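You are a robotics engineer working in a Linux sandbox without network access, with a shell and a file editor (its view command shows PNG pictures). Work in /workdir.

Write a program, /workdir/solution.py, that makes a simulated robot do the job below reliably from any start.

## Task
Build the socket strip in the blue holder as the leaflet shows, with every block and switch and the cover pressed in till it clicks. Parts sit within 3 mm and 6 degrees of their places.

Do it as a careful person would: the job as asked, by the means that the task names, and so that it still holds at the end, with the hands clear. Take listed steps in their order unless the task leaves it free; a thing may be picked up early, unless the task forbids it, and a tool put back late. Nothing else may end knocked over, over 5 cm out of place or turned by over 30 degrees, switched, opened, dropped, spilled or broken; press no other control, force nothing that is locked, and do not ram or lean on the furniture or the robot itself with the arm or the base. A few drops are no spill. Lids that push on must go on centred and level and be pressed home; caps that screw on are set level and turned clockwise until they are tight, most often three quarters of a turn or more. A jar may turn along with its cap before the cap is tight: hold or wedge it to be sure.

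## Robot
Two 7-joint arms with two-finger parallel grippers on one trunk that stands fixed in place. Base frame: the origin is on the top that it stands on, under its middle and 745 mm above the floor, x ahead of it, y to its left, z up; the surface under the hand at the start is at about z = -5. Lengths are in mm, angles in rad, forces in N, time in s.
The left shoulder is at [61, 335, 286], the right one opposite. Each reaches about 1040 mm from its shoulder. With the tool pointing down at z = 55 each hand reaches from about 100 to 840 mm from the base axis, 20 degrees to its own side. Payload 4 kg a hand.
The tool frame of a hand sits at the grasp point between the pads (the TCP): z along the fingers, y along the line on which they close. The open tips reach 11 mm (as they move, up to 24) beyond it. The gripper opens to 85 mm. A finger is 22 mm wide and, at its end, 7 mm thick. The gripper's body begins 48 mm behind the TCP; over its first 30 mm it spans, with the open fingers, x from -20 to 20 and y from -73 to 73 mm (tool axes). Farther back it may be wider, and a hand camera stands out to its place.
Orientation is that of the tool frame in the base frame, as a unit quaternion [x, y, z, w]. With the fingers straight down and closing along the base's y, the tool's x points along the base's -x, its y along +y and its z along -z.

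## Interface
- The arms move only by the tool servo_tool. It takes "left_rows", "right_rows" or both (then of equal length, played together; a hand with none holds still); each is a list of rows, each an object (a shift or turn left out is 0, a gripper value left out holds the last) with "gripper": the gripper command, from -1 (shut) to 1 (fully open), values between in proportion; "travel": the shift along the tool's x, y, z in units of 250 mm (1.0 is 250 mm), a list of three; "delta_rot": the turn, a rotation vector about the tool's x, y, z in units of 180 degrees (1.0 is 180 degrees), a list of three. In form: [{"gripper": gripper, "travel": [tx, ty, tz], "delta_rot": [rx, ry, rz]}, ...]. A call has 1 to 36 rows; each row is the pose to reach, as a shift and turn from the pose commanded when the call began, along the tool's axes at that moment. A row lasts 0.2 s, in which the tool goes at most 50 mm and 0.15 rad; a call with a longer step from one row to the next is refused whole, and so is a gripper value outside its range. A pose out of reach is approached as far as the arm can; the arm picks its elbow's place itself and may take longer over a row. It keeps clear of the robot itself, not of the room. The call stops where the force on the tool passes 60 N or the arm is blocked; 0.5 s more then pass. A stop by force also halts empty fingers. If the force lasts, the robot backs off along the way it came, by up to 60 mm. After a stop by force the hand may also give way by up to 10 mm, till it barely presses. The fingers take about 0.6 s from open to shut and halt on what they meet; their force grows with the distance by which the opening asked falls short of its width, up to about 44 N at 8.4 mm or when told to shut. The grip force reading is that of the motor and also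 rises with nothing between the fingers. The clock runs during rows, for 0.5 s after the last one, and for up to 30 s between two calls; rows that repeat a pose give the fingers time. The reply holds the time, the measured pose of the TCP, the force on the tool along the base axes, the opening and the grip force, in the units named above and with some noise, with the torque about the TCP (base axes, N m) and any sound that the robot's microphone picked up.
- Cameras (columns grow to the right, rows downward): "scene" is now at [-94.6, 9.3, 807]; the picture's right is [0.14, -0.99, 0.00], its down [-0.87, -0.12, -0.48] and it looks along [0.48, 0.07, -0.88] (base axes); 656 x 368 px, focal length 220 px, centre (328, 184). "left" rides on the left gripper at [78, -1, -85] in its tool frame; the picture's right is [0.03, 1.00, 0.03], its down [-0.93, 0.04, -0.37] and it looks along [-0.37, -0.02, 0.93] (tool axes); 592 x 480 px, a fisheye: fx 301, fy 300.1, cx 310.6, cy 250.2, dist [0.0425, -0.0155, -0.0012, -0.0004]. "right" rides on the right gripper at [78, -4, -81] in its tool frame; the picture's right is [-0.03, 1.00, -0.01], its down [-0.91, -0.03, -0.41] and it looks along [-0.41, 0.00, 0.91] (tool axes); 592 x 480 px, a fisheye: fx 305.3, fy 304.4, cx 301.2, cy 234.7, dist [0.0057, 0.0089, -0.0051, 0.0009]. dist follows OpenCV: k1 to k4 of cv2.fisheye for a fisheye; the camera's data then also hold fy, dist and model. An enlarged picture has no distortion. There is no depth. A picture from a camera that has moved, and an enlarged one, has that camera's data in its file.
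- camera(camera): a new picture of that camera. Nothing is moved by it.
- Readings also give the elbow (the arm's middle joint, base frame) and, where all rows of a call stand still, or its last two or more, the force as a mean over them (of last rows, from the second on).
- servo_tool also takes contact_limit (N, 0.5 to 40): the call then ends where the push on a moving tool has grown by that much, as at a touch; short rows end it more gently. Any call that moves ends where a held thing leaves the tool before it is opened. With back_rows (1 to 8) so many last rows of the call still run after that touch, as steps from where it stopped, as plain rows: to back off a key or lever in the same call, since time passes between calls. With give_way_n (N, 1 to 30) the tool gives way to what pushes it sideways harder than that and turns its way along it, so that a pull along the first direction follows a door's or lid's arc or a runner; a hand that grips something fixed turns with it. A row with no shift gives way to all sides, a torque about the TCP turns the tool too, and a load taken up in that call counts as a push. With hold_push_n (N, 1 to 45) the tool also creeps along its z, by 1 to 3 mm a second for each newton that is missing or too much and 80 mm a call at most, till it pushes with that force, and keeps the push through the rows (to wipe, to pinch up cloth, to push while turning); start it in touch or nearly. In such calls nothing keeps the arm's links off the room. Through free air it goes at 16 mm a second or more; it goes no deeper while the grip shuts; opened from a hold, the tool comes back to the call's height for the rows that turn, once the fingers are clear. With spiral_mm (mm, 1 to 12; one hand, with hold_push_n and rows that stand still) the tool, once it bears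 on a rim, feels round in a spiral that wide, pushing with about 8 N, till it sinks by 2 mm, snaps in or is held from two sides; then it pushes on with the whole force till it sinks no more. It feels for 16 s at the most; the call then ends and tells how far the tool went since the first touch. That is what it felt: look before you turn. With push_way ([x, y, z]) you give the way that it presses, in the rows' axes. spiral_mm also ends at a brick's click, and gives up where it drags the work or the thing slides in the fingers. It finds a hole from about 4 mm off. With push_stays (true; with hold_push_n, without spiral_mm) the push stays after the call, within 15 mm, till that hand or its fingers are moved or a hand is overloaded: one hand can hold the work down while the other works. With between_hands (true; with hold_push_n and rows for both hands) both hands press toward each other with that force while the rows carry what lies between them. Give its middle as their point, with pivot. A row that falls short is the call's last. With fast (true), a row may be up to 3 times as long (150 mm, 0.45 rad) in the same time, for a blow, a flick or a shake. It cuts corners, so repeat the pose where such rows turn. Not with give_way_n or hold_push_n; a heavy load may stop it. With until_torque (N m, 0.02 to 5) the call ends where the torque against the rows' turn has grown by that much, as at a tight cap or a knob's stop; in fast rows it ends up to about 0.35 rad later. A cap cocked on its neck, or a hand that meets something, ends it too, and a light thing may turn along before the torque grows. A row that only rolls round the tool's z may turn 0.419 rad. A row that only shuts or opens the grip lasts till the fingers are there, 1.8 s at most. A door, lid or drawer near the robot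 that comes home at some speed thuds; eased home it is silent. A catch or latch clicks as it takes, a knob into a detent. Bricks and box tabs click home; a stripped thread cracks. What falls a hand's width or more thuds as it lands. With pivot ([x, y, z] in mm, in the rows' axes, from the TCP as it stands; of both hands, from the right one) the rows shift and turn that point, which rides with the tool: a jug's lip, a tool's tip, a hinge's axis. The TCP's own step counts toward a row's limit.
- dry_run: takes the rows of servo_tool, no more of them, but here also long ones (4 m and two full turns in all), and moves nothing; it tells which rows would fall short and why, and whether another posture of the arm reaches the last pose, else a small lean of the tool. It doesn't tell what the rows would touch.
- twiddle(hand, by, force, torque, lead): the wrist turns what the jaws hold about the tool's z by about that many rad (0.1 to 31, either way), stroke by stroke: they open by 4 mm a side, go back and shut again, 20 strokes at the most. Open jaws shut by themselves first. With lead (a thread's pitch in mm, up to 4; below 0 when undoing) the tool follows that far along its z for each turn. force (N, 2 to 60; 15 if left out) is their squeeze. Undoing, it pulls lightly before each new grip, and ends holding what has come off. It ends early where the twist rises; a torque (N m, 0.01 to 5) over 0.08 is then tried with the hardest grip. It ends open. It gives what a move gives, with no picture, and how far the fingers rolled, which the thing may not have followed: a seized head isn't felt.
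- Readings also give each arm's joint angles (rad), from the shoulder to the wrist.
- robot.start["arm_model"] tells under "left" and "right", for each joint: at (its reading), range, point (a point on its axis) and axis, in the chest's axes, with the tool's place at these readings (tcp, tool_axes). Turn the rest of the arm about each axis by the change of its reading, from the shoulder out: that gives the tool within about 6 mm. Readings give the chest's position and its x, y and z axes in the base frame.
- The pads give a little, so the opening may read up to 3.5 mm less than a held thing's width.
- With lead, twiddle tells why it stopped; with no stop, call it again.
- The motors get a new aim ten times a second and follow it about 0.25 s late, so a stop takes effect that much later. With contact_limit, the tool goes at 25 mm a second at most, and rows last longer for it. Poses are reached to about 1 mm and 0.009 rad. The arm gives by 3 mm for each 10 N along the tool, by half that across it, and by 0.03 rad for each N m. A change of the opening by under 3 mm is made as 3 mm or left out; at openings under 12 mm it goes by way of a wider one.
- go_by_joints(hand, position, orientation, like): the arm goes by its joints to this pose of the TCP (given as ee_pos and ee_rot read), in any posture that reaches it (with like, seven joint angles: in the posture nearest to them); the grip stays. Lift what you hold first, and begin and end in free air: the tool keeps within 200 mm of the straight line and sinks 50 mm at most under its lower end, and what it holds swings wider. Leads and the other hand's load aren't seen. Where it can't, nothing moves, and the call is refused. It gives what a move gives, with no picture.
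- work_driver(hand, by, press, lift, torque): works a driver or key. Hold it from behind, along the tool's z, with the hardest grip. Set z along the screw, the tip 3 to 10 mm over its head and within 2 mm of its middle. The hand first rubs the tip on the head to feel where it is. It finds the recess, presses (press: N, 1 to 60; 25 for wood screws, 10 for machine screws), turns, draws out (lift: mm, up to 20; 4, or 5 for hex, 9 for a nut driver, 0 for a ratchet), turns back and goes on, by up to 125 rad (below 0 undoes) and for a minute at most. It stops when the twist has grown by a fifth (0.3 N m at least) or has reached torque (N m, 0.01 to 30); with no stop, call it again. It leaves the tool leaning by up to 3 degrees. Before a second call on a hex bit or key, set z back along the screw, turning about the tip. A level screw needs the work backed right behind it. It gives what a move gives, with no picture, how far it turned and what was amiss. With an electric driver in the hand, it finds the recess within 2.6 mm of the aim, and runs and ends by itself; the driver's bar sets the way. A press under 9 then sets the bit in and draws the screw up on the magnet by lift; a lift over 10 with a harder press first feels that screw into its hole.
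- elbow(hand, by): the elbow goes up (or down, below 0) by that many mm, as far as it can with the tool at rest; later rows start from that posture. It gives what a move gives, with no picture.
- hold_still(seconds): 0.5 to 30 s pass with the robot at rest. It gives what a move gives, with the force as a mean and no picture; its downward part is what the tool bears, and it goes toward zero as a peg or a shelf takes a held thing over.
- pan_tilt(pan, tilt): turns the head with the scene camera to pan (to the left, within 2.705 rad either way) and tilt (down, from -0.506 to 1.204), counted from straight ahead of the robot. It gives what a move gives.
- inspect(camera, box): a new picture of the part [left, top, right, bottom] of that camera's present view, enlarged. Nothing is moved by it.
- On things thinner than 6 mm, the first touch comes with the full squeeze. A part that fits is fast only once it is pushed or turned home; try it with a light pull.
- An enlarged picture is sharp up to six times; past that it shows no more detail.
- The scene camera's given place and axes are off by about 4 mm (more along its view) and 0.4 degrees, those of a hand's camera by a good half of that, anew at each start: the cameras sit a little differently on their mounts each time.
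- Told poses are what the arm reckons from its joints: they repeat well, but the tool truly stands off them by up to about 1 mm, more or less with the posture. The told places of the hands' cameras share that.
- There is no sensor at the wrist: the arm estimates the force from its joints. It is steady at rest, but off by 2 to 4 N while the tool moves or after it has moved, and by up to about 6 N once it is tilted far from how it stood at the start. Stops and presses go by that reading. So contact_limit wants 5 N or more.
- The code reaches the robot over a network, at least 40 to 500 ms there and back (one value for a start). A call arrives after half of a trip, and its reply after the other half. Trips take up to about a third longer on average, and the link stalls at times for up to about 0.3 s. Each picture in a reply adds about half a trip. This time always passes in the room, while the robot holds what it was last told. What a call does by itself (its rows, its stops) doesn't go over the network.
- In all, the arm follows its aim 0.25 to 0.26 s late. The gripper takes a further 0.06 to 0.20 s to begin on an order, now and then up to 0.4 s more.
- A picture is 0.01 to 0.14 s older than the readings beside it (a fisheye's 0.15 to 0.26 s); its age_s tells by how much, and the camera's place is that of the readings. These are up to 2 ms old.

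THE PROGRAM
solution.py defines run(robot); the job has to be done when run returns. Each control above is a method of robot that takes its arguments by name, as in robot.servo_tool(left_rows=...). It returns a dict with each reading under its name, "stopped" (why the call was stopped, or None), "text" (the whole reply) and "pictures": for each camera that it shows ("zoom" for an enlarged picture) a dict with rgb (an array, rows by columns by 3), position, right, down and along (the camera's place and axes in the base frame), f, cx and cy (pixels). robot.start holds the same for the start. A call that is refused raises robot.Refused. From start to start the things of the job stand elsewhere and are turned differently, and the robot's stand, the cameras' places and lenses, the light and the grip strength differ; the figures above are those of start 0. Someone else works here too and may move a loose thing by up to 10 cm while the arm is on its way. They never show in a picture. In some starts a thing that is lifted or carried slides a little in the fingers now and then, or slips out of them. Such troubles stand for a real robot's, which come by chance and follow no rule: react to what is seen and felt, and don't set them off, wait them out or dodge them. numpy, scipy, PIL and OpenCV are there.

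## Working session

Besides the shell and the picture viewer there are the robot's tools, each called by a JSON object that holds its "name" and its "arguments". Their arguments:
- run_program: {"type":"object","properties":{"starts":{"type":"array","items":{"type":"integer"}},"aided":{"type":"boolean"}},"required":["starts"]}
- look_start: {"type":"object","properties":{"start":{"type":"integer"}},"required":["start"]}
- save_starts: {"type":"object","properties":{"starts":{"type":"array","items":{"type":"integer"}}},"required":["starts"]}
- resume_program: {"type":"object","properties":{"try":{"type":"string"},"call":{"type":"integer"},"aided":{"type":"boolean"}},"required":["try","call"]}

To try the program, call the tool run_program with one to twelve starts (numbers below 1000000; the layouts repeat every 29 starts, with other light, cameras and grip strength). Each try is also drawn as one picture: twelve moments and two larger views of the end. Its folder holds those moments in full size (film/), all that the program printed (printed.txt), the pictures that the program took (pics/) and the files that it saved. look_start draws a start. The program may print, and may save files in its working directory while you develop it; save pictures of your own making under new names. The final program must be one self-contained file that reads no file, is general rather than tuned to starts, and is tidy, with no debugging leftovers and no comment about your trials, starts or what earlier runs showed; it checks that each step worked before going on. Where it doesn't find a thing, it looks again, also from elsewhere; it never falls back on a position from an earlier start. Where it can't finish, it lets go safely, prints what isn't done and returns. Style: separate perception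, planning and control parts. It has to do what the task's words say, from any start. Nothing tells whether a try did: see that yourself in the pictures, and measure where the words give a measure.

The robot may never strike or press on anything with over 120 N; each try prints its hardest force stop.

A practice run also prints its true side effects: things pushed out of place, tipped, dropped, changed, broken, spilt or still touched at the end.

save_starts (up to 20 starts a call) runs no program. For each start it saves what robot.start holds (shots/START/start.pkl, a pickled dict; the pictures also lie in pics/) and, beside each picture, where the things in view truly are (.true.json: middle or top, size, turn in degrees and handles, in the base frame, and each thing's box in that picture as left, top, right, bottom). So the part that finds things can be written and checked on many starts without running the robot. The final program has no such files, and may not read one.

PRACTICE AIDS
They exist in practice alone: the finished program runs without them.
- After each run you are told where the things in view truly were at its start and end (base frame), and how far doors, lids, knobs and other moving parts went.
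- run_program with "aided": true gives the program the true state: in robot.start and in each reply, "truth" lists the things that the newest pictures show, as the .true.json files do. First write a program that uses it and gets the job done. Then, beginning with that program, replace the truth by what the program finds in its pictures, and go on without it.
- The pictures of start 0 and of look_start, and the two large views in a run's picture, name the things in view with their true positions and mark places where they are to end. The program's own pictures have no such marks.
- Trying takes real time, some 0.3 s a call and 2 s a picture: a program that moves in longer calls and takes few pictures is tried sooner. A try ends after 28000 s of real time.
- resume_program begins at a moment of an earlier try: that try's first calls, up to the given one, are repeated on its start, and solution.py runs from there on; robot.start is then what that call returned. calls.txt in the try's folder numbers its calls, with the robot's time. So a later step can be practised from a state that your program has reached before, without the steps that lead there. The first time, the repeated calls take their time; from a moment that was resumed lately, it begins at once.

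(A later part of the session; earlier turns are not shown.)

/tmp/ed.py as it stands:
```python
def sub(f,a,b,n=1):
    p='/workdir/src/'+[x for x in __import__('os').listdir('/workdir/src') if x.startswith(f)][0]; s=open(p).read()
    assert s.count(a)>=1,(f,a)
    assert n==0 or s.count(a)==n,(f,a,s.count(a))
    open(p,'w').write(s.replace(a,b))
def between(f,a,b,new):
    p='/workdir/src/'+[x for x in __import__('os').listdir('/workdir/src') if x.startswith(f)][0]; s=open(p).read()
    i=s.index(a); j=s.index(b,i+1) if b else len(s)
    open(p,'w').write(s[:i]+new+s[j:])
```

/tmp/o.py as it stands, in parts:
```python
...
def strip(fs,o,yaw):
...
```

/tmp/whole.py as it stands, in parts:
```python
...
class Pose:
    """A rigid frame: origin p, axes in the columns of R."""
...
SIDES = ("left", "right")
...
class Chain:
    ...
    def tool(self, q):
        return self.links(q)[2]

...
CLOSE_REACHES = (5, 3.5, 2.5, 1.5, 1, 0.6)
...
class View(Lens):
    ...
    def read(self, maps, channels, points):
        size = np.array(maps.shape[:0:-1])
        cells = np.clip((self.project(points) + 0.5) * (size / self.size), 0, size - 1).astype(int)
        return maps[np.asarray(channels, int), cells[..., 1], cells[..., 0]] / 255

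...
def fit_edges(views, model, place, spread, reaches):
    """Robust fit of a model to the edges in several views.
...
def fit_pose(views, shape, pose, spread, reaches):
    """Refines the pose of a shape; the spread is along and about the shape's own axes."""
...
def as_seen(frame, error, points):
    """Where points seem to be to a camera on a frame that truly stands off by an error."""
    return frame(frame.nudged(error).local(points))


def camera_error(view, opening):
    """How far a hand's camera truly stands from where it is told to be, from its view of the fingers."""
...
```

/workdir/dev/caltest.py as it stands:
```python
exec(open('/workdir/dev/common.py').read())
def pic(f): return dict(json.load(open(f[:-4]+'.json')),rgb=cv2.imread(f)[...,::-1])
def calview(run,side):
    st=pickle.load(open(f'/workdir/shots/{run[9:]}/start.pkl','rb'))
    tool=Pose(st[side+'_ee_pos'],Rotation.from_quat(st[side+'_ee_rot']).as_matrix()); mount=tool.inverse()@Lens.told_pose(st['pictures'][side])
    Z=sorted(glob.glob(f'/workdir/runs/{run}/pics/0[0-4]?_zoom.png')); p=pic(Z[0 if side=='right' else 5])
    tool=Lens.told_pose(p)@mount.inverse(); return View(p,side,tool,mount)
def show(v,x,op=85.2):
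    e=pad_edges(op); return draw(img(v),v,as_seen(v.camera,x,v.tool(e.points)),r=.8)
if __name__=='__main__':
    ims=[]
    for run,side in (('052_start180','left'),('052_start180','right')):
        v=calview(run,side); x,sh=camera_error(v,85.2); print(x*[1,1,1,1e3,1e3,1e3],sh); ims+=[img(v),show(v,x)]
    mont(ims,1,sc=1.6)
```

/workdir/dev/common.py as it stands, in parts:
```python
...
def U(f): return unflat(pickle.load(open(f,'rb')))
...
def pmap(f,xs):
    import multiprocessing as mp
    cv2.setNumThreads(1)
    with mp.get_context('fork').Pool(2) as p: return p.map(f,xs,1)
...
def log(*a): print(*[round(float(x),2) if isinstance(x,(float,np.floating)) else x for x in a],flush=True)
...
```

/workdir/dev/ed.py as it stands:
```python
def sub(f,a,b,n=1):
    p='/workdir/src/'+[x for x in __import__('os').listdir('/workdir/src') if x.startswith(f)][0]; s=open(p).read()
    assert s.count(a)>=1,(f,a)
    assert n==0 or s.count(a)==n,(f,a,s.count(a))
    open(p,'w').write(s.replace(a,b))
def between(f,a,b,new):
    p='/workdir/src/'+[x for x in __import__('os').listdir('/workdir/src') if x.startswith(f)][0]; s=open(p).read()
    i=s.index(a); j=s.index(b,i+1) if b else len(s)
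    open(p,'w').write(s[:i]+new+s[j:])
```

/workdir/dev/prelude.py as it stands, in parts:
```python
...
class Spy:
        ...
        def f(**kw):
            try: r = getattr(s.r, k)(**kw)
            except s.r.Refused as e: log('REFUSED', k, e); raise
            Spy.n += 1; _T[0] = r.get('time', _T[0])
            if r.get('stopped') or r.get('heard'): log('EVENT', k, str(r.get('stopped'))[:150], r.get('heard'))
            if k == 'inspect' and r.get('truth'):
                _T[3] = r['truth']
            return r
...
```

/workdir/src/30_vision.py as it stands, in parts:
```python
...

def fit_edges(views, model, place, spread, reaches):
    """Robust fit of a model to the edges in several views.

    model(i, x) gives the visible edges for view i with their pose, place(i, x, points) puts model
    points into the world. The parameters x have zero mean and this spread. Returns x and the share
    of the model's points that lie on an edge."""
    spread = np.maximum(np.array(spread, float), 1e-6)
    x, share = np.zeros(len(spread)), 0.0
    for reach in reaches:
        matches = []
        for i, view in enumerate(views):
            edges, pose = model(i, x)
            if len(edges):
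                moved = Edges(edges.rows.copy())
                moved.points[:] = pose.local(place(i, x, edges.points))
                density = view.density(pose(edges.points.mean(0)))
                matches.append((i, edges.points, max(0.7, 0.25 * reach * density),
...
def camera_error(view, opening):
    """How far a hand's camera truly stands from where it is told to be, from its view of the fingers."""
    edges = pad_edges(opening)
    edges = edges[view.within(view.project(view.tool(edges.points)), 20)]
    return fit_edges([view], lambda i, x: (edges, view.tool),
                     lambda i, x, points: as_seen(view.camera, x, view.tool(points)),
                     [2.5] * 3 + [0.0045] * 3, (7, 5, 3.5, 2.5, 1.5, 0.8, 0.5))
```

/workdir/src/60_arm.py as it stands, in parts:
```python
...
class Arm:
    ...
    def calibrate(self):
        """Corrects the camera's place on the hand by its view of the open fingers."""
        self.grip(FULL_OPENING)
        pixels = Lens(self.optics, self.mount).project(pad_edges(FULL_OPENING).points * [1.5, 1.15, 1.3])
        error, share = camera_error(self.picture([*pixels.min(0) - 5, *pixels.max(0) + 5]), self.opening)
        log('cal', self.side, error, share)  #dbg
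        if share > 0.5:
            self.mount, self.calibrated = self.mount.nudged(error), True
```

View /tmp/m.png

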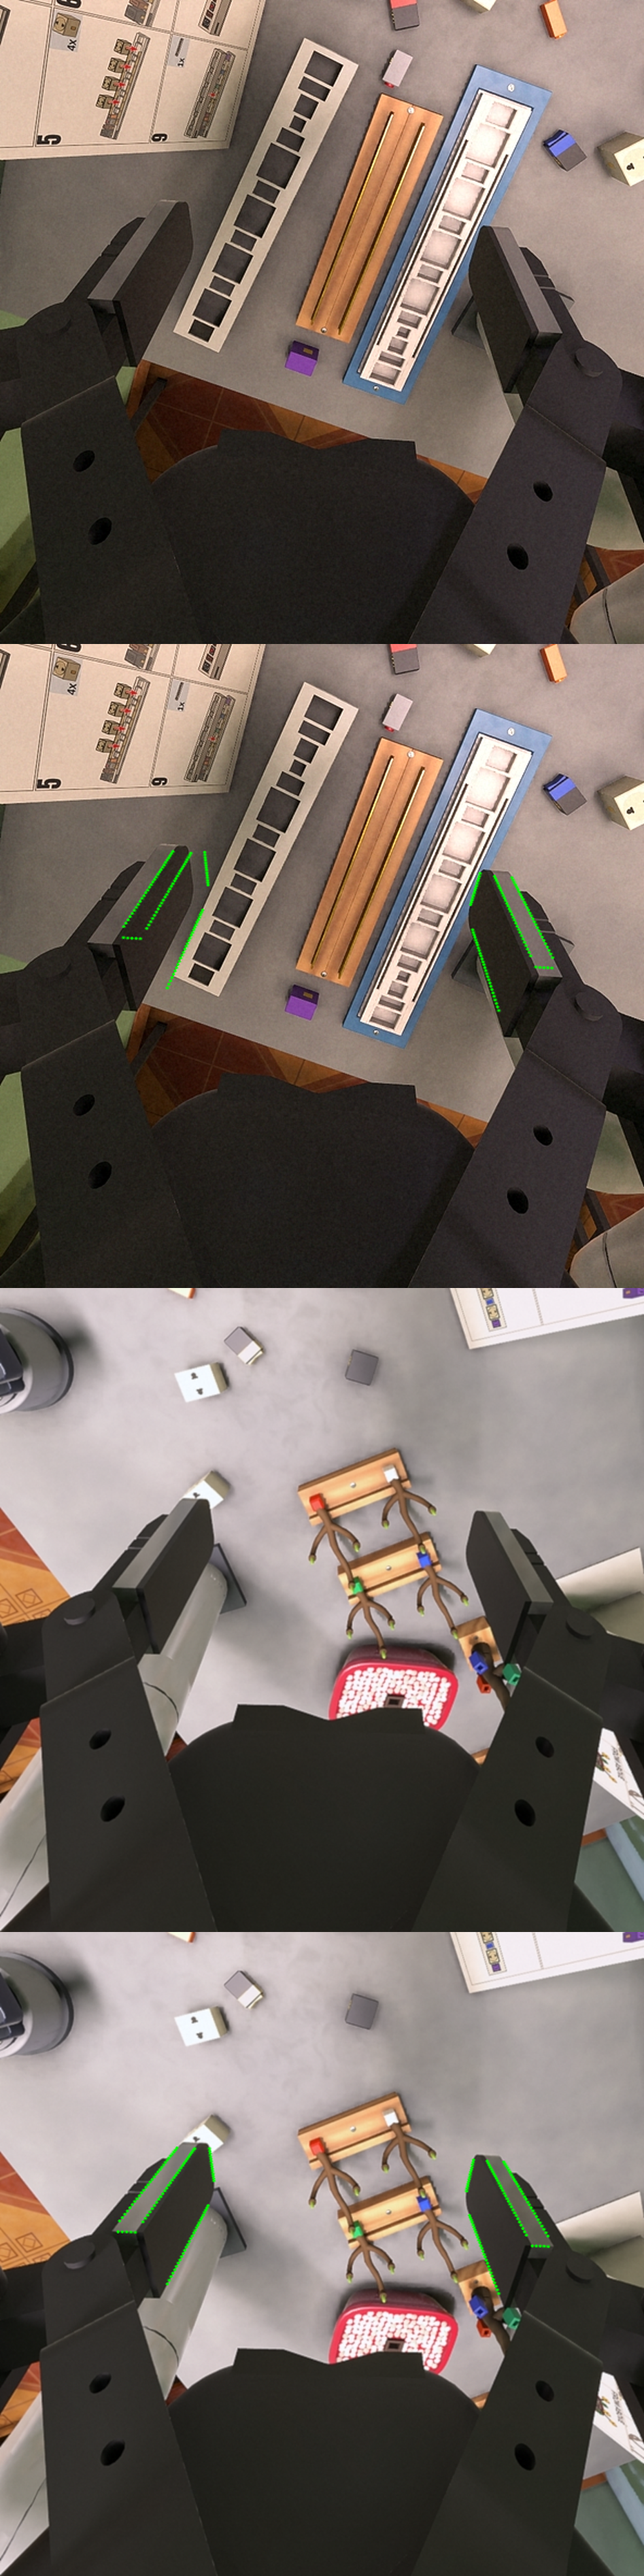

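```bash
cd /workdir && python - <<'E'
exec(open('dev/ed.py').read())
sub('30','def fit_edges(views, model, place, spread, reaches):','def fit_edges(views, model, place, spread, reaches, guess=0.0):')
sub('30','    x, share = np.zeros(len(spread)), 0.0\n','    x, share = np.zeros(len(spread)) + guess, 0.0\n')
between('30','    return fit_edges([view], lambda i, x: (edges, view.tool),',None,'''    fits = [fit_edges([view], lambda i, x: (edges, view.tool),
                      lambda i, x, points: as_seen(view.camera, x, view.tool(points)),
                      [2.5] * 3 + [0.0045] * 3, (3.5, 2.5, 1.5, 0.8, 0.5), (*shift, 0, 0, 0))
            for shift in product((0, 3, -3), (0, 3, -3), (0, 6, -6))]
    return max(fits, key=lambda fit: fit[1])


''')
sub('60','if share > 0.5:','if share > 0.75:')
E
cat > /tmp/t4.py <<'E'
exec(open('/workdir/dev/caltest.py').read().split("if __name__")[0])
for run in ['052_start180','052_start115','052_start175','051_start113','051_start121','052_start151','051_start114','051_start117','051_start122','051_start123']:
    old={l.split()[4]:l.split(']',1)[1].strip() for l in open(f'/workdir/runs/{run}/log.txt') if '] cal' in l}
    for side in SIDES:
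        t=time.time(); v=calview(run,side); x,sh=camera_error(v,85.2); print(run,x*[1,1,1,1e3,1e3,1e3],round(sh,2),'%.1fs'%(time.time()-t),old[side][:32],old[side][-4:])
E
python /tmp/t4.py
```

```text
052_start180 [ 1.97  2.02  3.01 -0.58 -1.8   1.91] 0.98 1.0s cal left [-0.84  0.93 -3.25 -0.  0.63
052_start180 [ 1.11  0.45  0.03  2.45 -0.24  4.24] 0.99 0.9s cal right [ 1.08  0.35  0.22  0. 0.99
052_start115 [ 0.5   0.54  2.84  4.82 -1.21  1.56] 0.98 0.9s cal left [ 0.41  0.59  2.75  0.  0.98
052_start115 [-1.   -0.94 -4.87  0.24 -2.14 -0.48] 0.93 0.9s cal right [-1.1  -0.95 -4.87  0. 0.93
052_start175 [1.43 2.87 4.33 3.16 3.37 0.91] 0.97 0.9s cal left [1.35 3.21 4.73 0.   0. 0.97
052_start175 [ 1.15  1.28  1.01 -0.57 -1.19 -0.23] 0.9 0.9s cal right [ 0.94  1.31  1.37  0.  0.9
051_start113 [-0.65  1.84  2.63  1.57  1.98  2.44] 0.94 0.9s cal left [-0.64  1.84  2.86  0.  0.93
051_start113 [ 0.38 -2.37 -0.53  1.7   1.99  1.43] 0.96 1.0s cal right [ 0.38 -2.32 -0.39  0. 0.97
051_start121 [ 0.85 -0.45 -1.39  2.68 -0.63 -5.82] 0.93 1.0s cal left [ 0.94 -0.51 -1.43  0.  0.93
051_start121 [-2.24  0.73 -5.54  2.29 -2.7   0.58] 0.94 1.0s cal right [-2.14  0.73 -5.53  0. 0.94
052_start151 [-2.06  0.88  4.56  3.37  0.22  1.49] 0.98 1.0s cal left [-2.18  1.21  4.61  0.  0.98
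052_start151 [ 2.33 -0.72 -0.48  0.06 -0.88  1.64] 0.99 1.0s cal right [ 2.13 -0.63 -0.44 -0. 0.99
051_start114 [ 0.65  0.85  0.47  4.38  0.57 -2.05] 0.95 1.0s cal left [ 0.46  0.97  0.87  0.  0.94
051_start114 [ 0.57 -1.71 -3.35  4.44 -2.28  1.97] 0.99 1.0s cal right [ 0.41 -1.64 -3.08  0. 0.99
051_start117 [ 0.39  0.97  3.68  2.71  2.3  -1.92] 0.97 0.9s cal left [-0.06  1.11  3.76  0.  0.97
051_start117 [ 0.42  0.23 -1.67  1.98 -1.57 -3.19] 0.94 0.9s cal right [ 0.21  0.12 -1.71  0. 0.94
051_start122 [ 2.08  1.5  -3.46  2.8   1.97  1.15] 0.94 1.0s cal left [ 1.94  1.71 -3.46  0.  0.94
051_start122 [ 1.06  0.12 -0.12  0.6  -2.65 -1.42] 0.97 1.0s cal right [ 0.75  0.11 -0.1   0. 0.97
051_start123 [ 0.3   0.71  4.94  1.49 -2.01 -2.16] 0.94 1.0s cal left [ 0.31  0.67  4.81  0.  0.94
051_start123 [ 2.67 -2.79 -1.43  2.4   2.27  1.97] 0.99 1.0s cal right [ 2.58 -2.74 -1.52  0. 0.99
```

```bash
cd /workdir && cat > dev/basetest.py <<'E'
exec(open('/workdir/dev/common.py').read())
def one(f):
    d=U(f); V=d['views']; shape,p0=d['extra']
    if not V: return
    for v in V: v.depths=v.depths.astype(np.float32)
    a,sa=fit_pose(V,shape,p0,(2,2,0,0,0,0.003),CLOSE_REACHES[1:])
    fits=[fit_pose(V,shape,p0@Pose((x,y,0)),(2,2,0,0,0,0.003),CLOSE_REACHES[3:]) for x,y in product((0,2,-2),repeat=2)]
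    b,sb=max(fits,key=lambda f:f[1])
    return f[14:-8],V[0].side,len(V),p0.p[:2],a.p[:2],sa,b.p[:2],sb
R=[r for r in pmap(one,[f for a in sys.argv[1:] for f in sorted(glob.glob(f'/workdir/runs/{a}/k*base.pkl')) if '052_start180' not in f]) if r]
pickle.dump(R,open('/tmp/basetest.pkl','wb'))
runs={r[0].split('/')[0] for r in R}; med={k:np.median([r[6] for r in R if r[0].startswith(k+'/')],0) for k in runs}
ea=np.array([np.linalg.norm(r[4]-med[r[0].split('/')[0]]) for r in R]); eb=np.array([np.linalg.norm(r[6]-med[r[0].split('/')[0]]) for r in R])
print(len(R),np.percentile(ea,[50,90,99,100]),np.percentile(eb,[50,90,99,100]))
for r,x,y in zip(R,ea,eb):
    if np.linalg.norm(r[4]-r[6])>0.7: print(r[0],r[1],r[2],'old %.1f %.2f new %.1f %.2f'%(x,r[5],y,r[7]))
E
time python dev/basetest.py '052_*' '051_*' | tail -40
```

```text
052_start122/k034 left 1 old 0.2 0.34 new 3.1 0.30
052_start122/k048 right 1 old 1.8 0.26 new 1.1 0.41
052_start122/k056 right 1 old 0.8 0.44 new 0.3 0.44
052_start122/k094 left 1 old 2.2 0.42 new 0.9 0.50
052_start122/k098 left 3 old 3.5 0.82 new 2.0 0.83
052_start144/k009 left 3 old 1.8 0.38 new 1.9 0.41
052_start146/k046 left 1 old 1.0 0.35 new 0.6 0.41
052_start146/k050 left 1 old 0.7 0.34 new 1.7 0.41
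052_start146/k055 right 1 old 0.3 0.45 new 0.5 0.47
052_start146/k092 left 1 old 1.5 0.55 new 2.5 0.48
052_start146/k093 left 1 old 1.2 0.48 new 2.1 0.52
052_start151/k006 right 4 old 0.9 0.63 new 2.0 0.64
052_start151/k016 left 1 old 3.2 0.48 new 0.8 0.47
052_start151/k107 left 1 old 1.3 0.41 new 2.4 0.44
052_start175/k036 left 1 old 1.0 0.37 new 0.2 0.26
052_start175/k040 left 1 old 0.6 0.41 new 2.1 0.41
052_start175/k043 left 1 old 0.9 0.39 new 0.4 0.43
051_start112/k098 left 1 old 0.4 0.53 new 1.5 0.54
051_start113/k016 left 1 old 0.5 0.50 new 2.6 0.49
051_start113/k039 left 1 old 1.3 0.42 new 0.5 0.42
051_start113/k064 left 1 old 0.5 0.46 new 1.3 0.48
051_start113/k099 left 3 old 0.4 0.31 new 1.4 0.33
051_start114/k032 left 1 old 1.0 0.39 new 1.1 0.37
051_start114/k084 right 1 old 0.8 0.46 new 0.6 0.43
051_start116/k015 left 1 old 1.0 0.58 new 0.6 0.59
051_start116/k016 left 1 old 0.4 0.51 new 1.1 0.59
051_start117/k045 left 1 old 1.6 0.39 new 0.5 0.40
051_start119/k016 left 1 old 0.4 0.54 new 0.3 0.59
051_start119/k044 left 1 old 0.5 0.45 new 0.9 0.44
051_start119/k045 left 1 old 0.6 0.42 new 1.5 0.39
051_start119/k097 left 1 old 1.5 0.33 new 0.4 0.40
051_start119/k108 left 3 old 0.5 0.38 new 0.9 0.40
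051_start121/k009 left 4 old 0.2 0.55 new 1.0 0.56
051_start121/k030 left 1 old 0.4 0.40 new 1.3 0.41
051_start121/k036 right 1 old 1.7 0.42 new 2.2 0.41
051_start121/k040 left 1 old 1.3 0.30 new 0.2 0.51
051_start123/k051 left 1 old 0.8 0.51 new 0.5 0.49
051_start123/k054 left 1 old 0.2 0.41 new 1.3 0.35
051_start123/k087 left 1 old 0.6 0.38 new 0.7 0.42
051_start123/k109 right 3 old 0.8 0.41 new 1.1 0.48
real	1m23.888s
user	2m42.734s
sys	0m1.369s
```

```bash
cd /workdir && grep -A200 -m1 -e "-- cover" runs/052_start151/log.txt | grep -v -E "bench|push|-- " | sed 's/\[\([0-9]*\) [0-9]* \(c[0-9]*\)\]/\2/' | cut -c1-140 | head -50
```

```text
c1241 route cover 94.19 3 [('l', 27, 58, 16, 381, 329), ('l', 27, 58, 16, 181, 297)]
c1249 keep k109confirm
c1249 confirm cover 3 0.88 [-0.57  1.54 -0.  ] 0.01 False at [380.84 330.74   9.44]
c1256 grip 58.42 58.0
c1267 keep k110hold
c1267 hold [(0.82, [-1.0, 0.1, 0.9], 0.1), (0.75, [-1.5, 0.2, 1.4], -0.1)]
c1274 keep k111base
c1274 base 3 0.0 [0. 0. 0.] -84.88 at [180.96 296.61  11.25]
c1285 SETBACK the base is not where it was
c1315 keep k112survey
c1315 route cover 116.06 2 [('l', 27, 58, 16, 380, 329), ('l', 27, 58, 16, 181, 297)]
c1323 keep k113confirm
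c1323 confirm cover 3 0.76 [-0.24  3.03 -0.  ] 0.03 False at [379.85 331.67   9.44]
c1330 grip 58.42 58.4
c1341 keep k114hold
c1341 hold [(0.64, [-0.8, -0.0, 0.9], 0.2), (0.72, [-2.4, 0.1, 2.2], 0.1)]
c1348 keep k115base
c1348 base 3 0.0 [0. 0. 0.] -84.88 at [180.96 296.61  11.25]
c1356 SETBACK the base is not where it was
c1386 keep k116survey
c1386 route cover 132.32 103 [('l', 40, 58, 8, 380, 329), ('l', 40, 58, 8, 181, 297)]
c1392 keep k117confirm
c1392 confirm cover 2 0.81 [-0.04  2.33 -0.  ] 0.21 False at [380.42 330.94   9.44]
c1396 grip 58.42 58.0
c1406 keep k118hold
c1406 hold [(0.39, [-0.2, 0.2, -0.2], -0.3), (0.4, [7.9, -0.1, 0.1], -0.6)]
c1412 EVENT servo_tool stopped in row 8 (left hand): the force on the tool changed by as much as was asked; the commanded pose now lies on t
c1413 SETBACK the cover has slipped
c1443 keep k119survey
c1443 route cover 135.56 156 [('l', 27, 58, 16, 381, 329), ('l', 27, 58, 16, 181, 297)]
c1451 keep k120confirm
c1451 confirm cover 3 0.84 [-0.24  1.9  -0.  ] 0.04 False at [380.7  330.72   9.44]
c1458 grip 58.42 58.4
c1469 keep k121hold
c1469 hold [(0.4, [-0.4, 0.3, -0.1], -0.6), (0.31, [-0.4, 0.5, 1.2], 0.6)]
c1480 SETBACK the cover has slipped
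c1510 keep k122survey
c1510 route cover 139.71 168 [('l', 40, 58, 2, 381, 328), ('l', 40, 58, 2, 181, 297)]
c1518 keep k123confirm
c1518 confirm cover 3 0.88 [-0.05  1.02 -0.  ] 0.04 False at [380.74 328.75   9.44]
c1525 grip 58.42 58.4
c1526 REFUSED go_by_joints it found no way there; nothing moved
c1526 refusal left [ 0.54  0.63  0.04  2.05  2.45 -1.03 -0.43] [ 0.09 -0.21  0.01  2.41  2.33 -0.23  1.13] [381.  340.5 107. ] [445.   319.6
c1528 REFUSED go_by_joints it found no way there; nothing moved
c1528 refusal left [ 0.09 -0.21  0.01  2.41  2.36 -0.23  1.11] [-0.13 -0.3   0.01  2.5   1.55  0.26  0.9 ] [445.3 319.1 294.7] [437.65 363.1
c1531 REFUSED go_by_joints it found no way there; nothing moved
c1531 refusal left [-0.61 -0.22 -0.01  2.5   1.35  0.79  0.71] [-0.53 -0.3   0.    2.39 -1.58 -0.3  -1.67] [413.3 341.1 315.9] [454.5  202.4
c1532 REFUSED go_by_joints it found no way there; nothing moved
c1532 refusal left [-0.59 -0.26  0.02  2.44 -0.1   0.26 -0.49] [-0.53 -0.3   0.    2.39 -1.58 -0.3  -1.67] [349.3 131.5 278.2] [454.5  202.4
c1533 REFUSED go_by_joints it found no way there; nothing moved
```

```bash
cd /workdir && ls && wc -l src/*.py && cat dev/build.py && cat src/70_build.py
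```

```text
data
dev
pics
runs
shots
solution.py
src
start0
tab.py
    13 src/00_head.py
   191 src/10_geometry.py
   118 src/15_robot.py
   194 src/20_kit.py
   255 src/30_vision.py
   297 src/35_search.py
    52 src/38_clutter.py
   252 src/40_bench.py
   135 src/50_space.py
   282 src/55_plan.py
   178 src/60_arm.py
   376 src/70_build.py
  2343 total
import glob,sys,re
s=''.join(open(f).read() for f in sorted(glob.glob('/workdir/src/*.py')))
if 'final' in sys.argv: s=''.join(l for l in s.splitlines(True) if not l.rstrip().endswith('#dbg'))
else: s+=open('/workdir/dev/prelude.py').read()+''.join(open(a).read() for a in sys.argv[1:])
compile(s,'s','exec'); open('/workdir/solution.py','w').write(s); print(len(s.splitlines()),'lines')
# ======================================================================
# Control: the job
# ======================================================================

SURVEY_BOX = (130, 30, 470, 330)
MOST_BUMPS, MOST_SETBACKS, MOST_STEPS = 3, 10, 40
LEAST_PROUD, MOST_PROUD = -4.0, 2.0


class Builder:
    """Builds the strip part by part, and looks before and after each move."""

    def __init__(self, robot):
        self.robot, self.bench = robot, Bench()
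        self.arms = {side: Arm(robot, side) for side in SIDES}
        self.planner = Planner(self.bench, self.arms)
        self.surveys, self.views = 0, []

    def build(self):
        for arm in self.arms.values():
            with suppress(Setback):
                arm.move(arm.aim.raised(max(0.0, Clutter.TALL + 70 - arm.aim.p[2])))
        self.look_for_wall()
        self.persist(self.survey, lambda: self.bench.base.pose)
        self.persist(self.touch_base, lambda: self.bench.touched)
        self.persist(self.read_leaflet, lambda: self.bench.order)
        for part in self.bench.order:
            self.planner.shunned.clear()
            self.persist(partial(self.advance, part), lambda: part.seated)

    def persist(self, step, done):
        """Repeats a step till its goal is met, and gives up after too many setbacks."""
        setbacks = 0
        for _ in range(MOST_STEPS):
            try:
                step()
            except Setback as setback:
                log('SETBACK', setback)  #dbg
                setbacks += 1
                if setbacks == MOST_SETBACKS:
                    raise setback
                self.raise_hands()
                self.bench.in_doubt = True
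            if done():
                return
        raise Setback("no headway")

    def advance(self, part):
        """Does the next thing that a part needs on its way into the strip."""
        log('--', part)  #dbg
        if part.entered:
            self.press(part)
        elif self.bench.in_doubt or not part.pose:
            self.survey()
            self.search(part)
        elif part.hides_its_top():
            self.examine(part)
        else:
            self.carry(part)

    def withdraw(self):
        self.raise_hands()
        for side in SIDES * 2:
            with suppress(Setback):
                if self.bench.wall:
                    self.park(self.arms[side])

    # Getting about

    def raise_hands(self):
        for arm in self.arms.values():
            with suppress(Setback):
                self.rise(arm)

    def rise(self, arm):
        above = lifted(arm.aim, self.bench.table_z)
        if above.gap(arm.aim)[0] > 1:
            arm.move(above)

    def steer(self, arm, q, load=None):
        if arm.bumps >= MOST_BUMPS:
            raise Setback(f"the {arm.side} arm keeps meeting something that is not seen")
        way = self.planner.space(arm.side, other_q=self.planner.other(arm.side).q).way(arm.q, q, arm.opening, load)
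        try:
            if way is None:
                raise Setback(f"no free way for the {arm.side} arm")
            for stop in way:
                arm.travel(stop)
        except Setback as setback:
            self.planner.shun(arm.side, q)
            if OUT_OF_REACH in str(setback):
                self.planner.out_of_reach.append((arm.side, q[:4]))
            raise

    def park(self, arm):
        if not self.planner.is_waiting(arm):
            self.steer(arm, self.planner.waiting[arm.side])

    def go(self, side, q, load=None):
        """Brings an arm into a posture once the other has made room, and returns it."""
        try:
            self.park(self.planner.other(side))
        except Setback:
            self.park(self.arms[side])
            self.park(self.planner.other(side))
        self.steer(self.arms[side], q, load)
        return self.arms[side]

    # Looking

    def look_for_wall(self):
        views = []
        for pans in ((-0.3, 0.3), (-0.9, 0.9)):
            for pan in pans:
                self.robot.pan_tilt(pan=pan, tilt=0.95)
                picture = self.robot.camera(camera="scene")["pictures"]["scene"]
                views.append(View(picture, "head", Pose(), Lens.told_pose(picture)))
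            keep('wall', views, None)  #dbg
            self.bench.wall = find_wall(views)
            if self.bench.wall:
                return
        raise Setback("the wall behind the table is not in sight")

    def survey(self):
        """Looks over the whole table, each time from other places, and finds what is on it."""
        self.views, shift = [], turn(EZ * 2.4 * self.surveys)[:2, 0] * (60 if self.surveys else 0)
        self.surveys += 1
        for side, stations in STATIONS.items():
            for q in (self.planner.station(side, eye + shift, target, yaw) for eye, target, yaw in stations):
                with suppress(Setback):
                    if q is not None:
                        arm, other = self.go(side, q), self.planner.other(side)
                        if not arm.calibrated:
                            arm.calibrate()
                        self.views.append(arm.picture(SURVEY_BOX).block(other.chain.solids(other.q)))
        keep('survey', self.views, self.bench)  #dbg
        self.take_stock()

    def take_stock(self):
        if not self.bench.take_stock(self.views):
            raise Setback("the holder, the rack or the leaflet is not in sight")
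        for view in self.views:
            arm = self.arms[view.side]
            arm.mount, arm.grey = view.tool.inverse() @ view.camera, view.grey
        log('bench', round(self.bench.scale * 100, 2), self.bench.table_z, [(str(t), t.pose and t.pose.p.round(1).tolist()) for t in self.bench.kit])  #dbg

    def touch_base(self):
        """Feels the true height of the base, and corrects the survey by it."""
        self.bench.level(self.bear_on(self.bench.base, 12, LIGHT_PRESS)[0] + PAD_GIVE)
        self.take_stock()

    def look_from(self, point, sights, radius):
        """Views of a point from one of some offsets."""
        outlook = self.planner.outlook(point, sights)
        if not outlook:
            return []
        arm = self.go(*outlook)
        self.planner.shun(*outlook)
        arm.grip(FULL_OPENING)
        return arm.look([point], radius)

    def search(self, part):
        """Follows the leads to a lost part with close looks, and also notes what it has knocked aside."""
        while not part.pose:
            if not part.leads:
                raise Setback(f"the {part} is nowhere to be seen")
            spot, views = np.array([*part.leads.pop(0), self.bench.table_z + 20]), []
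            for way in yaws(90):
                with suppress(Setback):
                    views += self.look_from(spot, sights_round(way(EX + EY), (0, 25, -25), (60, 72), (280, 340)), SEARCH_RADIUS)
            keep('drop', views, (str(part), spot, self.bench))  #dbg
            near = [other for other in self.bench.parts if np.linalg.norm(other.last_pose.p - spot) < SEARCH_RADIUS]
            for thing in dict.fromkeys([part, *near]):
                if len(views) > 1 and not thing.pose:
                    self.bench.find_stray(thing, views, spot)
            if part.pose:
                self.bench.map_clutter(self.views)

    def read_leaflet(self):
        leaflet = self.bench.leaflet.pose
        sights = sights_round(leaflet.R[:, 2], (0, 25, -25), (45, 30), (300, 380))
        for view in self.look_from(leaflet(np.mean(LEAFLET_SWITCH_SPOTS, 0)), sights, 75):
            keep('leaflet', [view], leaflet)  #dbg
            colours = read_leaflet(view, leaflet)
            if colours:
                return self.bench.assign_seats(colours)
        raise Setback("the leaflet cannot be read")

    def examine(self, part):
        """Looks at the ends of a lying block till it has seen the top."""
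        views = []
        for end in (part.pose.R[:, 2], -part.pose.R[:, 2]):
            if not part.examined:
                views += self.look_from(part.pose.p, sights_round(end, (25, -25, 45, -45), (45, 35), (230, 300)), 40)
                if views:
                    self.confirm(part, views)
        part.examined = True

    def confirm(self, part, views):
        if not self.bench.confirm(part, views):
            raise Setback(f"the {part} is not where it was")

    def sight_base(self, arm, part, leave, hold):
        """Measures the base from above a seat, past the held part, and returns the seat's pose."""
        seat = self.bench.base.pose.inverse() @ leave.pose
        if part is self.bench.cover:
            arm.move(self.planner.aside(leave))
        views = arm.look(leave.pose(part.shape.spots()), 60)
        if not self.bench.confirm_base(views, [box.placed(arm.tool @ hold.inverse()) for box in part.shape.solids]):
            raise Setback("the base is not where it was")
        return self.bench.base.pose @ seat

    def check_hold(self, arm, part, grasp):
        """The tool's pose in the frame of the part as that now sits in the fingers."""
        pose = arm.tool @ grasp.hold.inverse()
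        hold = arm.holds(grasp.width) and fit_hold(arm.look(pose(part.shape.spots()), 34), part.shape, grasp.hold)
        if not hold:
            raise Setback(f"the {part} has slipped")
        return hold

    # Handling

    def carry(self, part):
        """Takes a part and leaves it in its seat, or on the table in a pose that is nearer to that."""
        route = self.planner.route(part, tight=False) or self.planner.route(part, tight=True)
        if not route:
            if part.stray:
                part.lose(part.last_pose)
            raise Setback(f"no way to bring the {part} to its seat")
        take, leave = route[:2]
        grasp, arm = take.grasp, self.go(take.grasp.side, take.q)
        arm.grip(max(grasp.opening, 45))
        self.confirm(part, arm.look(part.pose(part.shape.spots()), 40))
        if np.greater(part.pose.gap(take.pose), (6, 0.15)).any():
            return
        tool, load = part.pose @ grasp.hold, grasp.hold.local(part.shape.body.surface(12))
        self.pick(arm, part, take, tool)
        origin, part.pose = part.pose, None
        try:
            self.rise(arm)
            self.go(arm.side, leave.q, load)
            hold = self.check_hold(arm, part, grasp)
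            (self.insert if leave.into_seat else self.set_down)(arm, part, leave, hold)
        except Setback:
            self.planner.shun(arm.side, leave.q)
            last_pose = arm.tool @ grasp.hold.inverse()
            over_its_slot = part in self.bench.rails and np.hypot(*(last_pose.p - origin.p)[:2]) < 5
            if self.put_back(arm, take, tool, load) or over_its_slot:
                part.pose = origin
            else:
                part.lose(last_pose)
            raise
        part.stray = False
        arm.grip(grasp.opening)
        self.rise(arm)

    def pick(self, arm, part, take, tool):
        arm.grip(take.grasp.opening)
        try:
            self.lower(arm, tool)
            if take.grasp.tight:
                arm.move(tool.raised(-2))
            arm.grip(0)
            log('grip', take.grasp.width, arm.opening)  #dbg
            if not arm.holds(take.grasp.width):
                raise Setback(f"the fingers missed the {part}")
        except Setback:
            self.planner.shun(arm.side, take.q)
            part.lose(part.pose)
            arm.grip(take.grasp.opening)
            raise

    def lower(self, arm, tool):
        arm.move(overhead(tool, self.bench.table_z), poised(tool))
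        arm.feel(tool)
        arm.settle()

    def set_down(self, arm, part, leave, hold):
        tool = leave.pose @ hold
        height = self.planner.lowest(leave.grasp, tool, np.arange(0, 5, 0.5))
        if height is None:
            raise Setback(f"no room to set the {part} down")
        self.lower(arm, tool.raised(height + 3))
        arm.move(tool.raised(height - 0.5), pace=2.0)
        part.pose = leave.pose

    def insert(self, arm, part, leave, hold):
        """Lowers a part into the mouth of its seat, and pushes a slender one home if the fingers have room.

        A part that has slid down in the fingers is in before the hand is low; to lift it would lift the base."""
        tool = self.sight_base(arm, part, leave, hold) @ hold
        rim = entry_height(part, self.bench.scale)
        lowest = self.planner.lowest(leave.grasp, tool, np.arange(0, rim - 2.2, 0.5))
        if lowest is None:
            raise Setback(f"no room to put the {part} in")
        height = max(lowest, rim - ENTRY_DEPTHS.get(part.kind, 7.0))
        inside = tool.p[2] + (height + 1.2 if part.shape.long else rim - 0.2 * (rim - height))
        arm.clicked, all_the_way = False, part.shape.slender and lowest == 0
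        try:
            self.lower(arm, tool.raised(rim + 3))
            arm.move(tool.raised(height), pace=2.0)
            log('insert', rim, height, arm.tool.p - tool.p)  #dbg
            if all_the_way or arm.tool.p[2] > inside:
                arm.grope(PRESS_IN_GRIP if all_the_way else NUDGE)
                log('groped', arm.tool.p - tool.p, arm.clicked)  #dbg
            if not arm.clicked and arm.tool.p[2] > inside:
                raise Setback(f"the {part} does not go in")
        except Setback:
            if not arm.is_caught():
                raise
        arm.ease()
        part.entered, part.seated = True, arm.clicked and arm.tool.p[2] < tool.p[2] + 3
        part.pose = self.bench.seat_of(part) if part.seated else arm.tool @ hold.inverse()

    def put_back(self, arm, take, tool, load):
        """Returns what is still in the fingers to where it was taken, else lets go low; tells whether it is back."""
        back = False
        arm.grip(0)
        with suppress(Setback):
            self.rise(arm)
            if not arm.is_empty():
                self.steer(arm, take.q, load)
                self.lower(arm, tool)
                back = True
        with suppress(Setback):
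            if not arm.is_empty() and arm.tool.p[2] > tool.p[2] + CLOSING_IN:
                arm.feel(arm.aim.raised(self.bench.table_z + 12 - arm.aim(FINGERTIPS)[2]))
        arm.grip(max(take.grasp.opening, arm.opening + 6))
        return back

    def bear_on(self, thing, height, force):
        """Presses on a thing with the fingertips from a height above its seat.

        Tells how far above the seat the thing then stood, and whether it clicked."""
        plan = self.planner.press(thing)
        if not plan:
            raise Setback(f"no way to press on the {thing}")
        arm = self.go(plan.grasp.side, plan.q)
        self.planner.shun(arm.side, plan.q)
        arm.grip(plan.grasp.width)
        if thing in self.bench.blocks:
            self.bench.confirm_base(arm.look([plan.pose.p], 60), thing.solids())
        tool = self.bench.seat_of(thing) @ plan.grasp.hold
        try:
            self.lower(arm, tool.raised(height))
            return arm.push(force, height - LEAST_PROUD).p[2] - tool.p[2], arm.clicked
        finally:
            self.raise_hands()

    def press(self, part):
        """Presses a part home, harder and harder till it clicks; a rail only has to lie on the floor of its slot."""
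        for tries_left in (2, 1, 0):
            with suppress(Setback):
                force = FAIR_PRESS if part in self.bench.rails and tries_left == 2 else FIRM_PRESS
                proud, clicked = self.bear_on(part, entry_height(part, self.bench.scale) + 1, force)
                log('proud', proud)  #dbg
                if proud < LEAST_PROUD:
                    break
                if proud < MOST_PROUD + clicked and (clicked or not tries_left or part is not self.bench.cover):
                    part.pose, part.seated = self.bench.seat_of(part), True
                    return
        part.lose(self.bench.seat_of(part))
        raise Setback(f"the {part} does not go home")


def run(robot):
    robot = Spy(robot)  #dbg
    builder = Builder(robot)
    robot.builder = builder  #dbg
    try:
        builder.build()
    except (Setback, robot.Refused) as trouble:
        print(f"Stopped: {trouble}.")
    builder.withdraw()
    missing = [str(part) for part in builder.bench.parts if not part.seated]
    print(f"Not done: {', '.join(missing)}." if missing else "The socket strip is built.")
```

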